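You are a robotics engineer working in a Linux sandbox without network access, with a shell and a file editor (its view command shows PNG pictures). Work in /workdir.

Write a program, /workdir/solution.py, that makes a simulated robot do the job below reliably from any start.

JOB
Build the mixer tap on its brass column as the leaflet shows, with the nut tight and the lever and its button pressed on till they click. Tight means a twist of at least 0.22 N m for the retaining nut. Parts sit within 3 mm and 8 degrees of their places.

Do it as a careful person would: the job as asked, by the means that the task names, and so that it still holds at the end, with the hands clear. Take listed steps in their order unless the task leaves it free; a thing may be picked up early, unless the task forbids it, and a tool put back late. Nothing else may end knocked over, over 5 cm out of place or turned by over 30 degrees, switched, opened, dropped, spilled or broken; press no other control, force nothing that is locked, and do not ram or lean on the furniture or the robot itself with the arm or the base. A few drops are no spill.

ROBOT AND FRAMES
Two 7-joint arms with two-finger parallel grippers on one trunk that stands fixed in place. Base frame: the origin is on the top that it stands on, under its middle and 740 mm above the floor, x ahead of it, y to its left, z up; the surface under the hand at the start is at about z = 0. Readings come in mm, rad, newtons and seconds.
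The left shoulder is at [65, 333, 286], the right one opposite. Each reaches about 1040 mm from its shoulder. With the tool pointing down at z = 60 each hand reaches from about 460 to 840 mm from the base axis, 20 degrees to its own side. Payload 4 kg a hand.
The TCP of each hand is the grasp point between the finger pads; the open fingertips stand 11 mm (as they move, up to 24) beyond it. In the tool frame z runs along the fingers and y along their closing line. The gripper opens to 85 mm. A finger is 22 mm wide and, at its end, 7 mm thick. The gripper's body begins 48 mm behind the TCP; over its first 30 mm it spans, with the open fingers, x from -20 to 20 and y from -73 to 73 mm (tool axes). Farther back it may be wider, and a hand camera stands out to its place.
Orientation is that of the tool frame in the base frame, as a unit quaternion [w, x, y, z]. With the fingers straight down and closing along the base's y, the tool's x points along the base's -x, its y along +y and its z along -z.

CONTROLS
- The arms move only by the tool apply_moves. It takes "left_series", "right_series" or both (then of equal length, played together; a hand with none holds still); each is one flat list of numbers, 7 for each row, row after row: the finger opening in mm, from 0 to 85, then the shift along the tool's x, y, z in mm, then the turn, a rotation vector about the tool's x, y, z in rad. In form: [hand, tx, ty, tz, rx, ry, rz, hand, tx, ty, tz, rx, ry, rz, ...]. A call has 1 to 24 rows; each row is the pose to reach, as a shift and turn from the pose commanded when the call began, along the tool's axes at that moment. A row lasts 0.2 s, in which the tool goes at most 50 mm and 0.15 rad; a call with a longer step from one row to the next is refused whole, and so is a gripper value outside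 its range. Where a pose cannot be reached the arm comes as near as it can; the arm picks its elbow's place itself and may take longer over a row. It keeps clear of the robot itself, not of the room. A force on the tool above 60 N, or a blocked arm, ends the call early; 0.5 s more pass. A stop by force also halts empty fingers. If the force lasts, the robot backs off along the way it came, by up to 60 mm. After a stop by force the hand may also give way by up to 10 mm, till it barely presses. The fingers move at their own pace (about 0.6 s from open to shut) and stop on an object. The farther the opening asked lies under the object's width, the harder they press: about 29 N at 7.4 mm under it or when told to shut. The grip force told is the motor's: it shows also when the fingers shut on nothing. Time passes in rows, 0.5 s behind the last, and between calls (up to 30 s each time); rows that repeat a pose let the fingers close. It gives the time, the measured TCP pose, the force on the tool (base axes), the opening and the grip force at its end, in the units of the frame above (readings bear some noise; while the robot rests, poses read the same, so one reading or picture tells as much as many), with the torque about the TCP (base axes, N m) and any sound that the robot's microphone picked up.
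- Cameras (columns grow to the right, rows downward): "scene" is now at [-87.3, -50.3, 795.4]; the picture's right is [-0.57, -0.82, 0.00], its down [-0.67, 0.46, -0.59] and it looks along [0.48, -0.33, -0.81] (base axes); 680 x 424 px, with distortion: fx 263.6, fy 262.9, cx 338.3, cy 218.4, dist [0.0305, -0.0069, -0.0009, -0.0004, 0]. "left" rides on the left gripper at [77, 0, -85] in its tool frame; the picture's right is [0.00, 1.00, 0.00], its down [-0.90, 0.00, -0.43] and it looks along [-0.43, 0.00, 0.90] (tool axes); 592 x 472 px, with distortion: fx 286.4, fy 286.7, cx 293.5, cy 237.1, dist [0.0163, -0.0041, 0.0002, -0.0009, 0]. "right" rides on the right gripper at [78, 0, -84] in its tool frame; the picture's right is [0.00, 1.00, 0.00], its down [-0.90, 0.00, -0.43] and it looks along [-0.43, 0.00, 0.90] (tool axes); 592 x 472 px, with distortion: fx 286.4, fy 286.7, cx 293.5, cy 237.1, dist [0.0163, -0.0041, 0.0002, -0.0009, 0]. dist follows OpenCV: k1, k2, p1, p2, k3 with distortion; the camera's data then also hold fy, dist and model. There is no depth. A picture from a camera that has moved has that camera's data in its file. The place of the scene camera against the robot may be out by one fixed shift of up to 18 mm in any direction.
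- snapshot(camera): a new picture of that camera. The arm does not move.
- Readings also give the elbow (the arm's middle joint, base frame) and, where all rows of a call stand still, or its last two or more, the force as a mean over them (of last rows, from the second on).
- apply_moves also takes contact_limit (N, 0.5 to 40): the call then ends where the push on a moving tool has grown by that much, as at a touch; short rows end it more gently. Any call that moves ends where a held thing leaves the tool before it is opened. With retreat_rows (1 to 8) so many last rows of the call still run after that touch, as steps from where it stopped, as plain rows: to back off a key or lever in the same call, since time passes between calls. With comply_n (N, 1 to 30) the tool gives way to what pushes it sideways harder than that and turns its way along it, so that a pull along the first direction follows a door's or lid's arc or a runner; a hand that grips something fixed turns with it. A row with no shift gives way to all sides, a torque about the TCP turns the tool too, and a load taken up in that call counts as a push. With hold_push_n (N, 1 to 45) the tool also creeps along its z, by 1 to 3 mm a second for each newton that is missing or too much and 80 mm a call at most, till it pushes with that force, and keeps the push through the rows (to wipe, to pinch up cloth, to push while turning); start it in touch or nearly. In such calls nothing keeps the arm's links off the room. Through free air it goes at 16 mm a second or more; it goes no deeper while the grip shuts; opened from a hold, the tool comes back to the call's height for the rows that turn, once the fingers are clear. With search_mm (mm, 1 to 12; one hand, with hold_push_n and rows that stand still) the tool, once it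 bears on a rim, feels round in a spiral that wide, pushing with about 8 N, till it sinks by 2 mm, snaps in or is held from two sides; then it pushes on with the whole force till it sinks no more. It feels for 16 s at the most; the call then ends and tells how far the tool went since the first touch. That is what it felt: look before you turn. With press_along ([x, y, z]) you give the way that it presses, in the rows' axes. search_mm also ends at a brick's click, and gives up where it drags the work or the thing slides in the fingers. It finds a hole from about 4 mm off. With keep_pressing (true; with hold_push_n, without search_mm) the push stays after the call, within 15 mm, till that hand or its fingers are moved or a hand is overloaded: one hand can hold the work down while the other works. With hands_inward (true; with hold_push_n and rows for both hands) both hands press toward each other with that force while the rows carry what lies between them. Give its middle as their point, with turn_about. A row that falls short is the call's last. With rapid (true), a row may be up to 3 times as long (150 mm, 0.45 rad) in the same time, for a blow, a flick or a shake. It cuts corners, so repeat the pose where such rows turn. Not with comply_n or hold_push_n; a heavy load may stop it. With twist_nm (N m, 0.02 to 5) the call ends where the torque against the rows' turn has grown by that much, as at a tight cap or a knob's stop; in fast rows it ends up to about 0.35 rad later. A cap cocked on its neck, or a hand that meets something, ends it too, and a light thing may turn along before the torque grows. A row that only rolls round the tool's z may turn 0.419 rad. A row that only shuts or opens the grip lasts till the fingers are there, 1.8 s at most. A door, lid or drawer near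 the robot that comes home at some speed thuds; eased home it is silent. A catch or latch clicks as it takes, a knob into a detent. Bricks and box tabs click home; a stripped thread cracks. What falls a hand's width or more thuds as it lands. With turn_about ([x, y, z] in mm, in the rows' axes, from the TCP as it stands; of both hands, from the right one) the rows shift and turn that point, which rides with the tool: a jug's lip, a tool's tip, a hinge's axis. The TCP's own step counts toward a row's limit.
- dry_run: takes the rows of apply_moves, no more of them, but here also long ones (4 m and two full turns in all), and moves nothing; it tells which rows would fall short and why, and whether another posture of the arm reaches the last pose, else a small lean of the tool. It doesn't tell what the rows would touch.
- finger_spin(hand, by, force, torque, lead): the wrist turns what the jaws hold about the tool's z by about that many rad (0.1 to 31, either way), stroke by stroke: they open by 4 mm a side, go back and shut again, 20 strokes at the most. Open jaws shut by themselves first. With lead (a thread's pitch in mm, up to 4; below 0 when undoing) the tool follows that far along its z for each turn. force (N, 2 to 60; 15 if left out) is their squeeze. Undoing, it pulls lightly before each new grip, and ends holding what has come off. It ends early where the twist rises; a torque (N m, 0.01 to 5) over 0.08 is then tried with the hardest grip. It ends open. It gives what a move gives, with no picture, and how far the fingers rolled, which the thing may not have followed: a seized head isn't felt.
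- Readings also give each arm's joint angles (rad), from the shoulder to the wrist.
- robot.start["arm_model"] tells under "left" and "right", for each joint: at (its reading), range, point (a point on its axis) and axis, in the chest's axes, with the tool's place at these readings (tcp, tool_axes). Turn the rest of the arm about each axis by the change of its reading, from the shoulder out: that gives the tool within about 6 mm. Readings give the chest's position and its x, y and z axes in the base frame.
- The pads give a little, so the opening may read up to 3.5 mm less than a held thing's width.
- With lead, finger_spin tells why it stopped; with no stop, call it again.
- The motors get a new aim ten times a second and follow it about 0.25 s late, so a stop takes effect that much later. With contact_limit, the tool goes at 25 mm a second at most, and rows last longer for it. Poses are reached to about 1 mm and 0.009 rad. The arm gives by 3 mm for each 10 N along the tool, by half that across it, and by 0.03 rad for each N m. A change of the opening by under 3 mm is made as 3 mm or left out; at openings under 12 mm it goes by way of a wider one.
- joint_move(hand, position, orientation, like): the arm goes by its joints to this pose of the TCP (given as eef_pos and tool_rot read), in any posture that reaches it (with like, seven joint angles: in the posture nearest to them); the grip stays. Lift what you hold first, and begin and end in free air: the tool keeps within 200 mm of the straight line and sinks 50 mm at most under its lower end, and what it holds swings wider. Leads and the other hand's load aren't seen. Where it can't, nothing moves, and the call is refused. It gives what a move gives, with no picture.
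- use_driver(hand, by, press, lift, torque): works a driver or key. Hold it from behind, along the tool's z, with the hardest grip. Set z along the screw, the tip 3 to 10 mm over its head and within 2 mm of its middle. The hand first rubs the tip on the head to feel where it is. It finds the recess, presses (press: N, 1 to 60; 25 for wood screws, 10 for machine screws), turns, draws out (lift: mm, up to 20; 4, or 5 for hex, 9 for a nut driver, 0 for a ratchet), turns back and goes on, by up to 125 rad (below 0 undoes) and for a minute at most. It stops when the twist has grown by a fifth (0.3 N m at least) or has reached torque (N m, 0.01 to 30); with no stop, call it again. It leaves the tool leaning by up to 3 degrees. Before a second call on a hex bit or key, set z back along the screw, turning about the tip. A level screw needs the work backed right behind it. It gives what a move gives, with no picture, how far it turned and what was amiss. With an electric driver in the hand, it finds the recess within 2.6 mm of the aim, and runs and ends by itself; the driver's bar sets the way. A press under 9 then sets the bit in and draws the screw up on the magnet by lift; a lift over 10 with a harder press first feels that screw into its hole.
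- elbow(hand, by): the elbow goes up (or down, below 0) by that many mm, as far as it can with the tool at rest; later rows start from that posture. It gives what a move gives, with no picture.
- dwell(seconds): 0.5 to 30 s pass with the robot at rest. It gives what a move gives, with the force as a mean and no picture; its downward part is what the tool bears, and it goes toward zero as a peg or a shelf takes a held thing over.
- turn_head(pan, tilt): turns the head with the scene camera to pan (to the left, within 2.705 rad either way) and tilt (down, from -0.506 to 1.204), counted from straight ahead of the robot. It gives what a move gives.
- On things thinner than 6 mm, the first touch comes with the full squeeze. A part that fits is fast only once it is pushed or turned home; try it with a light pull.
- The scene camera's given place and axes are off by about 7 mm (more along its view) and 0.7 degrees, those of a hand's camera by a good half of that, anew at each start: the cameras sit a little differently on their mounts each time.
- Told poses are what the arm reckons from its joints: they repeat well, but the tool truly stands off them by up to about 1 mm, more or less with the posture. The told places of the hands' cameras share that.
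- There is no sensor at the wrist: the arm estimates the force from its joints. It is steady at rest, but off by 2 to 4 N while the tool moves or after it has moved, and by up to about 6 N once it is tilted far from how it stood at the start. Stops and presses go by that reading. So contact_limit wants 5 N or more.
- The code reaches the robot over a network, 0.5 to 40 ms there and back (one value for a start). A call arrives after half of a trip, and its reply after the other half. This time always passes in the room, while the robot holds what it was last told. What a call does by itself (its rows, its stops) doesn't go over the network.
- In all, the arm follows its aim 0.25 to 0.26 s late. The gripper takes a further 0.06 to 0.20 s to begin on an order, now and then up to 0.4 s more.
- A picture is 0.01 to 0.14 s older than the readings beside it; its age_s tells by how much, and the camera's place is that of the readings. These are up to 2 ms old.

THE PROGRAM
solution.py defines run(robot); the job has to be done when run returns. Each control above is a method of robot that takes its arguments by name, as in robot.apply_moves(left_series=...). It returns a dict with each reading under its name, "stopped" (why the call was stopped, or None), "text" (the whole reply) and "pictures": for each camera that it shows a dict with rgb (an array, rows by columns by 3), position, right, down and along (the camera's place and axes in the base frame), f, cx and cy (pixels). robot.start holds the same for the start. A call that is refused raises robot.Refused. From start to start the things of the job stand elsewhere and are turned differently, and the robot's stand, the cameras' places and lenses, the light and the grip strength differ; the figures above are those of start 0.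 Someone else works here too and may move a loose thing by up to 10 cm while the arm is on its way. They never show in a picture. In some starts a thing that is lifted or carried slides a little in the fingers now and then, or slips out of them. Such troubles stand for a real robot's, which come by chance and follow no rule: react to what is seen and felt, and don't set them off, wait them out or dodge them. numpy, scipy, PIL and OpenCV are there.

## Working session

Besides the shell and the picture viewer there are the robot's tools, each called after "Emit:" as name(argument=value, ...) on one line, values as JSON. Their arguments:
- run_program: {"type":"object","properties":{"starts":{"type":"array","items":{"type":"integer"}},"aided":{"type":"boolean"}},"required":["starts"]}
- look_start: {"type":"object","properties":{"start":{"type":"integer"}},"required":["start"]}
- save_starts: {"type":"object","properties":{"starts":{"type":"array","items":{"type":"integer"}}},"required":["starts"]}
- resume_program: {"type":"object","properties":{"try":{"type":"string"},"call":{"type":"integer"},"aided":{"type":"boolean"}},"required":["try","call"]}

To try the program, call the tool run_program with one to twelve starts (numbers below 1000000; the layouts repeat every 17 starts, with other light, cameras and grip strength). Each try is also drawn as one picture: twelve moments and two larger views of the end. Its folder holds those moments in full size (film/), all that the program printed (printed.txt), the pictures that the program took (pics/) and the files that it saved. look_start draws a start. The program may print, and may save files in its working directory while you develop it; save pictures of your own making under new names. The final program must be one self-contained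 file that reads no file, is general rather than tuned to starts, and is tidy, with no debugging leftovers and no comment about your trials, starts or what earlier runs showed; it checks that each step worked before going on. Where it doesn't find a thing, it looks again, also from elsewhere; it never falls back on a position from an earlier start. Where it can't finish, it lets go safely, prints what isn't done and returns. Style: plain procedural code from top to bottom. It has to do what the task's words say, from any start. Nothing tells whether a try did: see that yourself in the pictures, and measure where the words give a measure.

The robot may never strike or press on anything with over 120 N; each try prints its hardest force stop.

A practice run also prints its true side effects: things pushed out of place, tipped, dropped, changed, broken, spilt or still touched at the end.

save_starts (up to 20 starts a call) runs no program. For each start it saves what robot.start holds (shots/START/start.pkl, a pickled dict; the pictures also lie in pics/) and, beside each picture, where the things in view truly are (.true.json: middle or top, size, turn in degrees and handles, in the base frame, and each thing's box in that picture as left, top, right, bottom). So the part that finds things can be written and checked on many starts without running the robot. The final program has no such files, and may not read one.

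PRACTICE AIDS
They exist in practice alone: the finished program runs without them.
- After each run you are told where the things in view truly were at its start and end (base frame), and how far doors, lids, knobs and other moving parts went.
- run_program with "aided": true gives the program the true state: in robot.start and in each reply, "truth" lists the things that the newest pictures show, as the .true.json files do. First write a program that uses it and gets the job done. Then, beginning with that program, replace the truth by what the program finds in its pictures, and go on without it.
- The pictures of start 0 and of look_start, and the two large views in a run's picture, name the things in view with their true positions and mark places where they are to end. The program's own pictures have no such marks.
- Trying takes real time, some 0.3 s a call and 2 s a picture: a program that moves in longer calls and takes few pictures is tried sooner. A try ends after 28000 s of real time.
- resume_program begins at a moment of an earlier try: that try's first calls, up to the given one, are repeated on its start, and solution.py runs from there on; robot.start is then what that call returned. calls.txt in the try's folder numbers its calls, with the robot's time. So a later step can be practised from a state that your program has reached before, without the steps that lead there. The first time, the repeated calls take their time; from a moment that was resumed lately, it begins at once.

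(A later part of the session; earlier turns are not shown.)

Emit:
run_program(starts=[204,213,215,219,207,209], aided=true)

```text
start 204: the program ran to its end; ended at 1025 s after 524 calls; force stops 0; side effects: none; picture: runs/034_start204/film.png
truly, at the start (base frame, mm): foot ring middle [283.0, -115.0, 6.0], turned 139.0 degrees; glide ring middle [156.0, -399.0, 4.0], turned -130.0 degrees; swivel spout middle [353.0, -198.0, 25.0], turned 74.0 degrees; glide ring middle [253.0, -441.0, 4.0], turned -71.0 degrees; mixer cartridge middle [533.0, -773.0, 35.0], turned 7.0 degrees; limiter ring middle [493.0, -98.0, 5.0], turned 160.0 degrees; cover dome middle [291.0, -746.0, 22.0], turned -31.0 degrees; retaining nut middle [325.0, -609.0, 15.0], turned 25.0 degrees; tap lever middle [282.0, -306.0, 17.0], turned -179.0 degrees; cover button middle [386.0, -538.0, 8.0], turned 96.0 degrees; spout rest middle [382.0, -153.0, 23.0], turned 4.0 degrees; leaflet middle [619.0, -385.0, 133.0], turned -90.0 degrees; filter cartridge middle [285.0, 185.0, 48.0], turned 25.0 degrees; filter cartridge middle [355.0, 255.0, 48.0], turned 50.0 degrees
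truly, at the end (base frame, mm): foot ring middle [385.0, -385.0, 26.0], turned 0.0 degrees; glide ring middle [385.0, -385.0, 87.0], turned -93.0 degrees; swivel spout middle [369.0, -313.0, 78.0], turned -167.0 degrees; glide ring middle [386.0, -385.0, 36.0], turned 10.0 degrees; limiter ring middle [385.0, -385.0, 126.0], turned 161.0 degrees; cover dome middle [384.0, -385.0, 112.0], turned -40.0 degrees; tap lever middle [348.0, -385.0, 153.0], turned -89.0 degrees; cover button middle [385.0, -385.0, 166.0], turned 140.0 degrees; filter housing middle [395.0, 447.0, 93.0], turned -90.0 degrees; filter cartridge middle [355.0, 255.0, 48.0], turned 50.0 degrees; filter cartridge middle [255.0, 275.0, 48.0], turned 0.0 degrees; filter cartridge middle [285.0, 185.0, 48.0], turned 25.0 degrees; leaflet middle [619.0, -385.0, 133.0], turned -90.0 degrees; filter base middle [395.0, 515.0, 85.0], turned -90.0 degrees; spout rest middle [382.0, -154.0, 23.0], turned 4.0 degrees

start 213: the program ran to its end; ended at 760 s after 394 calls; force stops 0; side effects: none; picture: runs/034_start213/film.png
truly, at the start (base frame, mm): foot ring middle [211.0, -261.0, 6.0], turned -144.0 degrees; glide ring middle [222.0, -537.0, 4.0], turned 21.0 degrees; swivel spout middle [447.0, -168.0, 28.0], turned -149.0 degrees; glide ring middle [375.0, -824.0, 4.0], turned -58.0 degrees; mixer cartridge middle [134.0, -834.0, 35.0], turned -145.0 degrees; limiter ring middle [466.0, -405.0, 5.0], turned 113.0 degrees; cover dome middle [378.0, -938.0, 22.0], turned 25.0 degrees; retaining nut middle [180.0, -740.0, 15.0], turned -9.0 degrees; tap lever middle [426.0, -744.0, 17.0], turned -94.0 degrees; cover button middle [479.0, -636.0, 8.0], turned -105.0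 degrees; filter cartridge middle [355.0, 105.0, 48.0], turned 50.0 degrees; filter cartridge middle [285.0, 35.0, 48.0], turned 25.0 degrees; spout rest middle [385.0, -239.0, 23.0], turned 4.0 degrees; filter housing middle [395.0, 297.0, 93.0], turned -90.0 degrees; filter cartridge middle [255.0, 125.0, 48.0], turned 0.0 degrees; stained cartridge middle [395.0, 297.0, 82.0], turned -10.0 degrees
truly, at the end (base frame, mm): foot ring middle [385.0, -535.0, 26.0], turned 150.0 degrees; glide ring middle [386.0, -535.0, 36.0], turned 45.0 degrees; swivel spout middle [311.0, -536.0, 78.0], turned -90.0 degrees; glide ring middle [385.0, -536.0, 87.0], turned -67.0 degrees; limiter ring middle [385.0, -535.0, 126.0], turned 91.0 degrees; cover dome middle [386.0, -534.0, 112.0], turned 49.0 degrees; tap lever middle [349.0, -535.0, 153.0], turned -90.0 degrees; cover button middle [386.0, -535.0, 166.0], turned -124.0 degrees; filter housing middle [395.0, 297.0, 93.0], turned -90.0 degrees; filter housing middle [395.0, 392.0, 93.0], turned -90.0 degrees; stained cartridge middle [395.0, 297.0, 82.0], turned -10.0 degrees; stained cartridge middle [395.0, 392.0, 82.0], turned -10.0 degrees; filter base middle [395.0, 365.0, 85.0], turned -90.0 degrees; spout rest middle [385.0, -239.0, 23.0], turned 4.0 degrees; filter cartridge middle [355.0, 105.0, 48.0], turned 50.0 degrees; filter cartridge middle [255.0, 125.0, 48.0], turned 0.0 degrees

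start 215: the program ran to its end; ended at 888 s after 440 calls; force stops 0; side effects: none; picture: runs/034_start215/film.png
truly, at the start (base frame, mm): foot ring middle [40.0, 201.0, 6.0], turned 50.0 degrees; glide ring middle [223.0, 342.0, 4.0], turned -113.0 degrees; swivel spout middle [256.0, 472.0, 28.0], turned 119.0 degrees; glide ring middle [106.0, 5.0, 4.0], turned 67.0 degrees; mixer cartridge middle [284.0, 222.0, 35.0], turned 72.0 degrees; cover dome middle [298.0, -397.0, 22.0], turned -87.0 degrees; retaining nut middle [275.0, 13.0, 15.0], turned 58.0 degrees; tap lever middle [401.0, -132.0, 17.0], turned 151.0 degrees; cover button middle [309.0, -195.0, 8.0], turned 25.0 degrees; leaflet middle [599.0, 145.0, 133.0], turned -86.0 degrees; spout rest middle [395.0, 337.0, 23.0], turned 0.0 degrees; filter cartridge middle [355.0, 705.0, 48.0], turned 50.0 degrees
truly, at the end (base frame, mm): foot ring middle [385.0, 65.0, 26.0], turned -131.0 degrees; glide ring middle [385.0, 65.0, 36.0], turned -131.0 degrees; swivel spout middle [311.0, 65.0, 78.0], turned -90.0 degrees; glide ring middle [385.0, 65.0, 87.0], turned 47.0 degrees; cover dome middle [385.0, 65.0, 112.0], turned -4.0 degrees; tap lever middle [348.0, 65.0, 153.0], turned -90.0 degrees; cover button middle [385.0, 65.0, 166.0], turned 46.0 degrees; spout rest middle [395.0, 337.0, 23.0], turned 0.0 degrees; leaflet middle [599.0, 145.0, 133.0], turned -86.0 degrees; filter cartridge middle [285.0, 635.0, 48.0], turned 25.0 degrees

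start 219: the program ran to its end; ended at 965 s after 511 calls; force stops 0; side effects: none; picture: runs/034_start219/film.png
truly, at the start (base frame, mm): foot ring middle [214.0, -435.0, 6.0], turned -168.0 degrees; glide ring middle [140.0, -175.0, 4.0], turned -19.0 degrees; swivel spout middle [358.0, 13.0, 28.0], turned -1.0 degrees; glide ring middle [222.0, -593.0, 4.0], turned 35.0 degrees; mixer cartridge middle [221.0, -704.0, 35.0], turned 121.0 degrees; limiter ring middle [263.0, -221.0, 5.0], turned -86.0 degrees; cover dome middle [419.0, -604.0, 22.0], turned 12.0 degrees; retaining nut middle [336.0, -548.0, 15.0], turned 160.0 degrees; tap lever middle [287.0, -334.0, 17.0], turned 106.0 degrees; cover button middle [319.0, -801.0, 8.0], turned 44.0 degrees; spout rest middle [417.0, -100.0, 23.0], turned 10.0 degrees
truly, at the end (base frame, mm): foot ring middle [385.0, -385.0, 26.0], turned -102.0 degrees; glide ring middle [384.0, -385.0, 87.0], turned -67.0 degrees; swivel spout middle [311.0, -385.0, 78.0], turned -90.0 degrees; glide ring middle [385.0, -385.0, 36.0], turned 59.0 degrees; limiter ring middle [386.0, -385.0, 126.0], turned -129.0 degrees; cover dome middle [386.0, -385.0, 112.0], turned 33.0 degrees; tap lever middle [349.0, -385.0, 153.0], turned -90.0 degrees; cover button middle [386.0, -385.0, 166.0], turned 90.0 degrees; filter housing middle [395.0, 447.0, 93.0], turned -90.0 degrees; stained cartridge middle [395.0, 447.0, 82.0], turned -10.0 degrees; filter cartridge middle [355.0, 255.0, 48.0], turned 50.0 degrees; filter housing middle [395.0, 542.0, 93.0], turned -90.0 degrees; filter cartridge middle [255.0, 275.0, 48.0], turned 0.0 degrees; stained cartridge middle [395.0, 542.0, 82.0],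 turned -10.0 degrees; filter cartridge middle [285.0, 185.0, 48.0], turned 25.0 degrees; leaflet middle [615.0, -430.0, 133.0], turned -91.0 degrees

start 207: the program ran to its end; ended at 776 s after 418 calls; force stops 0; side effects: none; picture: runs/034_start207/film.png
truly, at the start (base frame, mm): foot ring middle [265.0, -87.0, 6.0], turned 16.0 degrees; glide ring middle [157.0, -336.0, 4.0], turned -108.0 degrees; swivel spout middle [426.0, -245.0, 32.0], turned -160.0 degrees; glide ring middle [225.0, -769.0, 4.0], turned -4.0 degrees; mixer cartridge middle [320.0, -630.0, 35.0], turned -37.0 degrees; limiter ring middle [262.0, -179.0, 5.0], turned 146.0 degrees; cover dome middle [213.0, -473.0, 22.0], turned -154.0 degrees; retaining nut middle [110.0, -738.0, 15.0], turned -173.0 degrees; tap lever middle [426.0, -729.0, 17.0], turned 42.0 degrees; cover button middle [173.0, -548.0, 8.0], turned -16.0 degrees; filter cartridge middle [355.0, 155.0, 48.0], turned 50.0 degrees; filter cartridge middle [285.0, 85.0, 48.0], turned 25.0 degrees; spout rest middle [410.0, -219.0, 23.0], turned -15.0 degrees; filter cartridge middle [255.0, 175.0, 48.0], turned 0.0 degrees; filter housing middle [395.0, 347.0, 93.0], turned -90.0 degrees
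truly, at the end (base frame, mm): foot ring middle [385.0, -485.0, 26.0], turned -76.0 degrees; glide ring middle [385.0, -485.0, 87.0], turned -131.0 degrees; swivel spout middle [311.0, -486.0, 78.0], turned -89.0 degrees; glide ring middle [386.0, -485.0, 36.0], turned 63.0 degrees; limiter ring middle [384.0, -485.0, 126.0], turned 79.0 degrees; cover dome middle [385.0, -484.0, 112.0], turned -140.0 degrees; tap lever middle [348.0, -484.0, 153.0], turned -91.0 degrees; cover button middle [385.0, -485.0, 166.0], turned 29.0 degrees; filter housing middle [395.0, 347.0, 93.0], turned -90.0 degrees; stained cartridge middle [395.0, 347.0, 82.0], turned -10.0 degrees; filter base middle [395.0, 415.0, 85.0], turned -90.0 degrees; filter cartridge middle [355.0, 155.0, 48.0], turned 50.0 degrees; spout rest middle [409.0, -219.0, 23.0], turned -15.0 degrees; filter cartridge middle [255.0, 175.0, 48.0], turned 0.0 degrees; leaflet middle [624.0, -487.0, 133.0], turned -91.0 degrees; filter cartridge middle [285.0, 85.0, 48.0], turned 25.0 degrees

start 209: the program ran to its end; ended at 816 s after 420 calls; force stops 0; side effects: none; picture: runs/034_start209/film.png
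truly, at the start (base frame, mm): foot ring middle [218.0, -336.0, 6.0], turned 83.0 degrees; glide ring middle [371.0, -286.0, 4.0], turned -101.0 degrees; swivel spout middle [410.0, 0.0, 28.0], turned 65.0 degrees; glide ring middle [278.0, -631.0, 4.0], turned -133.0 degrees; mixer cartridge middle [371.0, -653.0, 35.0], turned 37.0 degrees; limiter ring middle [142.0, -203.0, 5.0], turned -24.0 degrees; cover dome middle [268.0, -444.0, 22.0], turned -18.0 degrees; retaining nut middle [327.0, -795.0, 15.0], turned -130.0 degrees; tap lever middle [262.0, -543.0, 17.0], turned -100.0 degrees; cover button middle [421.0, -548.0, 8.0], turned -85.0 degrees; spout rest middle [425.0, -119.0, 23.0], turned -6.0 degrees; filter cartridge middle [285.0, 135.0, 48.0], turned 25.0 degrees; filter cartridge middle [355.0, 205.0, 48.0], turned 50.0 degrees; filter cartridge middle [255.0, 225.0, 48.0], turned 0.0 degrees
truly, at the end (base frame, mm): foot ring middle [385.0, -435.0, 26.0], turned 62.0 degrees; glide ring middle [385.0, -434.0, 87.0], turned -168.0 degrees; swivel spout middle [311.0, -436.0, 78.0], turned -89.0 degrees; glide ring middle [385.0, -435.0, 36.0], turned -73.0 degrees; cover dome middle [385.0, -434.0, 112.0], turned 3.0 degrees; tap lever middle [348.0, -435.0, 153.0], turned -90.0 degrees; cover button middle [385.0, -434.0, 166.0], turned -39.0 degrees; filter housing middle [395.0, 397.0, 93.0], turned -90.0 degrees; stained cartridge middle [395.0, 397.0, 82.0], turned -10.0 degrees; filter housing middle [395.0, 492.0, 93.0], turned -90.0 degrees; stained cartridge middle [395.0, 492.0, 82.0], turned -10.0 degrees; filter cartridge middle [355.0, 205.0, 48.0], turned 50.0 degrees; leaflet middle [604.0, -389.0, 133.0], turned -92.0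 degrees; filter cartridge middle [255.0, 225.0, 48.0], turned 0.0 degrees; filter base middle [395.0, 465.0, 85.0], turned -90.0 degrees; filter cartridge middle [285.0, 135.0, 48.0], turned 25.0 degrees
```

```bash
cd /workdir; cat runs/034_start204/log.txt | cut -c1-170
```

```text
plate 3.0 [ 385.  -382.5   20. ]
cal right 6 [ 385.3 -385.5    0. ] 0.97 [-3.8  0.8 -9.7]
untwist right [-1.1  0.4 -1.6  1.7  0.4  1.5 -0.5]
== foot ring call 65 t 97.0 q3 1.752
 inspect foot ring [ 254. -445.    0.] ['0.62 [ 159. -400.]', '0.49 [ 254. -442.]']
 plan right True 2.9 tilt 0.2 [-0. -1. 23.]
 hover [-0.6 -2.6  0. ] 0.55
 footness 7.39 0.032 0.076
Trying again, since that ring is not the foot ring.
 inspect foot ring [ 157. -402.    0.] ['0.48 [ 158. -401.]']
 plan right True 4.5 tilt 0.5 [ 3. -3. 24.]
 hover [ 2.7 -2.3 -0. ] 0.59
 footness 5.95 0.057 0.089
Trying again, since that ring is not the foot ring.
 inspect foot ring [ 284. -116.    0.] ['0.77 [ 283. -116.]']
 plan right True 3.2 tilt 0.3 [-1.  1. 23.]
 hover [ 0.   0.4 -0. ] 0.94
 footness 10.7 -0.02 0.033
  T lying [ 0.1 -0.4  0. ] tilt 0 0 
 shut 57.8
  T hold [ 0.2 -0.6  0. ] tilt 0 0 
 stress [2.1 1.3 0. ]
  T hold [-1.  -0.8  0.7] tilt 0 1 
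 lowered True 48.7
  STOP 102 apply_moves stopped in row 4 (right hand): it sank and bears again, or is held from two sides; the commanded pose is now the measure
  feel [  0.3   0.8 -64.9] stopped in row 4 (right hand): it sank and bears again, or is held from two sides; the com
 felt -16.2
  T hold [ 0.1 -0.5  0.8] tilt 1 1 
== glide ring call 105 t 159.9 q3 0.764
 inspect glide ring [ 252. -443.    0.] ['0.98 [ 157. -399.]', '0.97 [ 253. -441.]']
 plan right True 3.1 tilt 0.3 [-0. -1. 23.]
 hover [-0.6 -0.8  0. ] 1.0
 footness 6.6 0.041 0.078
  T lying [ 0.2 -0.8 -0. ] tilt 0 0 
 shut 56.4
  T hold [-0.4 -0.9 -0. ] tilt 0 0 
 stress [-2.5 -0.3  0. ]
  T hold [ 0.4 -0.1  0.2] tilt 0 0 
 lowered True 49.6
  STOP 124 apply_moves stopped in row 4 (right hand): it sank and bears again, or is held from two sides; the commanded pose is now the measure
  feel [  0.7   2.4 -66.6] stopped in row 4 (right hand): it sank and bears again, or is held from two sides; the com
 felt -17.0
  T hold [ 0.3  0.4 -0. ] tilt 1 1 
== spout call 127 t 200.3 q3 0.824
 room []
 inspect spout [ 277. -175.   24.] ['0.27 [ 276. -175.]']
Trying again, since no hand can take the spout where it lies.
 inspect spout [ 277. -360.   26.] []
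 inspect spout [ 427. -217.   25.] ['0.16 [ 427. -217.]']
 plan right True 12.8 tilt 0.71 [88.  7. 51.]
 hover [-0.4 -0.4 -0.9] 0.1
Trying again, since the spout is no longer where it was.
 inspect spout [ 427. -217.   27.] ['0.16 [ 427. -217.]']
 plan right True 14.2 tilt 0.83 [76.  7. 46.]
 hover [ 3.8 -3.1 -0.9] 0.16
Trying again, since the spout is no longer where it was.
 inspect spout [ 427. -217.   27.] []
 inspect spout [ 263. -200.   25.] []
 inspect spout [ 293. -342.   26.] []
 inspect spout [ 291. -383.   27.] []
untwist right [-1.   0.2 -1.2  1.7  0.2  1.4 -0.2]
 inspect spout [ 291. -193.   25.] []
 inspect spout [ 506. -476.   26.] []
untwist right [-1.1  0.3 -1.4  1.7  0.2  1.4 -0.3]
 inspect spout [ 276. -175.   25.] ['0.24 [ 276. -178.]']
 plan right True 22.4 tilt 0.57 [56.  8. 39.]
 hover [-3.9  2.  -1.5] 0.32
  T lying [-27.5   7.4 -63.8] tilt 80 77 yaw 30
 shut 20.5
  T hold [-27.4   5.5 -63.8] tilt 80 77 yaw 30
 stress [-0.4 -1.2  0. ]
  hub [ 0.3 -0.8] [ 0.  -1.6] 0.33
  T hold [-2.6  2.4 -5.5] tilt 1 2 yaw -0
 stress [-0.7 -1.1  0. ]
  hub [ 0.9 -1.4] [ 1.5 -0.4] 0.3
  T hold [-3.7  2.3 -7.3] tilt 1 2 yaw -2
 stress [ 0.7  1.  -0. ]
  hub [-0.3  0.5] [-0.2  0.3] 0.33
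  T hold [-3.   3.  -6.2] tilt 1 2 yaw -1
 stress [ 1.1 -0.7 -0. ]
  hub [-0.5  0.1] [0.9 0.2] 0.41
  T hold [-3.3  2.  -6.9] tilt 1 2 yaw -2
  hub [-0.1  0.5] [-0.4  0.4] 0.41
  lag 0.1
 lowered True 39.3
  feel [ -1.5   7.4 -43.2] None
 felt -3.3
  T hold [-1.   5.  -4.1] tilt 1 1 yaw 1
== glide ring call 263 t 445.3 q3 1.733
 inspect glide ring [ 157. -401.    0.] ['0.92 [ 156. -399.]']
 plan right True 6.6 tilt 0.7 [ 2. -8. 23.]
 hover [-0.  -0.3  0. ] 0.82
 footness 7.42 0.027 0.116
  T lying [ 0.5 -0.5 -0. ] tilt 0 0 
 shut 0.0
Trying again, since the fingers did not close on the glide ring as they should.
 inspect glide ring [ 156. -399.    0.] []
 inspect glide ring [ 157. -401.    0.] ['0.99 [ 251. -402.]']
 inspect glide ring [ 251. -402.    0.] ['0.93 [ 251. -402.]']
 plan right True 5.0 tilt 0.6 [-2. -6. 24.]
 hover [-0.5 -0.4  0. ] 0.82
 footness 7.18 0.069 0.125
  T lying [ 0.3 -0.6 -0. ] tilt 0 0 
 shut 56.1
  T hold [ 0.2 -1.4 -0. ] tilt 0 0 
 stress [-2.5  0.2  0. ]
  T hold [ 1.2 -0.1  0.4] tilt 0 1 
 lowered True 20.3
  STOP 304 apply_moves stopped in row 4 (right hand): it sank and bears again, or is held from two sides; the commanded pose is now the measure
  feel [  0.8   1.  -19.7] stopped in row 4 (right hand): it sank and bears again, or is held from two sides; the com
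 felt 0.6
  T hold [ 1.4 -1.   0.6] tilt 0 0 
== cartridge call 307 t 510.2 q3 0.806
 inspect cartridge [ 534. -773.    0.] ['0.63 [ 533. -772.]']
 plan right True 3.5 tilt 0.0 [ 0. -0. 73.]
 hover [0.1 0.1 0. ] 0.85
  T lying [-0.1 -0.9  0. ] tilt 0 0 yaw -5
 shut 9.2
  T hold [-0.2 -1.   0. ] tilt 0 0 yaw 1
  SLID 322 apply_moves [-0.6  0.2  3.1] tilt 0 z [110.0, 180.0] w 8.9
 stress [-1.   2.3  0. ]
  T hold [-1.3 -0.2  4.3] tilt 0 0 yaw -0
 lowered True 25.2
  STOP 327 apply_moves stopped in row 4 (right hand): it sank and bears again, or is held from two sides; the commanded pose is now the measure
  feel [ -0.6   2.4 -21.6] stopped in row 4 (right hand): it sank and bears again, or is held from two sides; the com
 felt 3.7
  T hold [ 1.  -1.2  3.7] tilt 2 2 yaw 0
  feel [-2.5  3.9  0.5] None
 felt 4.3
  T hold [ 0.5 -1.5  4.3] tilt 3 4 yaw 0
== nut call 331 t 568.4 q3 0.942
 inspect nut [ 325. -610.    0.] ['0.98 [ 325. -610.]']
 plan right True 3.5 tilt 0.0 [-0. -0. 28.]
 hover [0.5 0.3 0. ] 0.94
  T lying [ 0.1 -1.1  0. ] tilt 0 0 
 shut 51.5
  T hold [ 0.3 -0.4  0. ] tilt 0 0 
 stress [-1.8  1.8  0. ]
  T hold [ 0.1  0.3 -0.4] tilt 0 0 
 lowered True 5.7
  feel [ 0.  -0.9 -5.7] None
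 felt 0.0
  T hold [ 0.7  0.2 -0.5] tilt 2 0 
 spin None 12.008 5 -1.7 
 spin the twist at the wrist rose to the torque asked for 6.737 5 -3.8 
 spin the twist at the wrist rose to the torque asked for 0.0 2 -4.2 
== limiter ring call 362 t 733.6 q3 0.908
 inspect limiter ring [493. -99.   0.] ['0.88 [493. -99.]']
 plan right True 0.2 tilt 0.0 [-0.  0. 25.]
 hover [ 0.1 -0.1  0. ] 1.0
  T lying [ 0.2 -1.1 -0. ] tilt 0 0 
 shut 33.3
  T hold [ 0.4 -0.4 -0. ] tilt 0 0 
 stress [ 1.7 -1.8  0. ]
  T hold [-0.2 -0.3 -0.2] tilt 0 1 
 lowered True 7.7
  STOP 383 apply_moves stopped in row 4 (right hand): it sank and bears again, or is held from two sides; the commanded pose is now the measure
  feel [-2.9  2.1 -7.6] stopped in row 4 (right hand): it sank and bears again, or is held from two sides; the com
 felt 0.1
  T hold [ 0.2 -0.2  0.1] tilt 0 1 
== dome call 386 t 774.0 q3 0.63
 inspect dome [ 292. -747.   -0.] ['0.93 [ 291. -747.]']
 plan right True 0.0 tilt 0.0 [-0.  0. 31.]
 hover [-0.1  0.2  0. ] 0.98
  T lying [ 0.4 -1.   0. ] tilt 0 0 
 shut 59.1
  T hold [ 0.6 -1.1  0. ] tilt 0 0 
 stress [-0.9  2.3  0. ]
  T hold [ 0.3 -0.6  0.5] tilt 0 0 
 lowered True 1.2
== lever call 409 t 812.7 q3 0.63
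 inspect lever [ 283. -344.    0.] []
 inspect lever [ 279. -241.    0.] []
 inspect lever [ 429. -197.   -0.] []
 inspect lever [ 279. -172.   -0.] []
 inspect lever [ -63. -333.   -0.] []
untwist right [ 1.2  0.6  1.9  1.8 -0.6  1.6  0.8]
 inspect lever [ 283. -344.    0.] ['0.78 [ 283. -343.]']
 plan right True 12.4 tilt 0.3 [ 2. -1. 30.]
 hover [-1.2 -0.3 -0. ] 0.88
  T lying [-0.3 -0.1 -0.1] tilt 0 0 yaw -0
 shut 41.6
  T hold [-0.3 -0.4 -0.1] tilt 0 0 yaw -1
 stress [-0.2 -2.5  0. ]
  T hold [ 0.6 -0.7  0.2] tilt 0 0 yaw -1
 lowered True 13.0
  STOP 481 apply_moves stopped in row 4 (right hand): it sank and bears again, or is held from two sides; the commanded pose is now the measure
  feel [  0.4  -1.9 -13.4] stopped in row 4 (right hand): it sank and bears again, or is held from two sides; the com
 felt -0.3
  T hold [ 1.3 -0.8  0.1] tilt 0 0 yaw -1
 touch -0.4 0
  HEARD 489 snap
 pressed -1.4 1
== button call 490 t 968.1 q3 1.977
 inspect button [ 386. -539.    0.] ['0.99 [ 386. -539.]']
 plan right True 0.1 tilt 0.0 [-0.  0. 29.]
 hover [-0.5 -0.1 -0. ] 0.75
  T lying [ 0. -1.  0.] tilt 0 0 
 shut 18.2
  T hold [ 0.7 -0.3  0. ] tilt 0 0 
 stress [-1.7  1.8  0. ]
  T hold [ 0.5 -0.7  0.2] tilt 0 0 
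 lowered True 3.5
  STOP 508 apply_moves stopped in row 4 (right hand): it sank and bears again, or is held from two sides; the commanded pose is now the measure
  feel [ 2.2  1.4 -3.8] stopped in row 4 (right hand): it sank and bears again, or is held from two sides; the com
 felt -0.3
  T hold [ 0.6 -0.4 -0.3] tilt 1 1 
 touch -0.1 1
  HEARD 516 snap
 pressed -1.6 2
 spout yaw 29.2 0.03 [-167.0, 4.0] -179.96079687600974
FAILED the spout's tube cannot be made out
calls 524 pics 98 q3 0.869 t 1025.2 real 1298 cpu 105 MB 322
```

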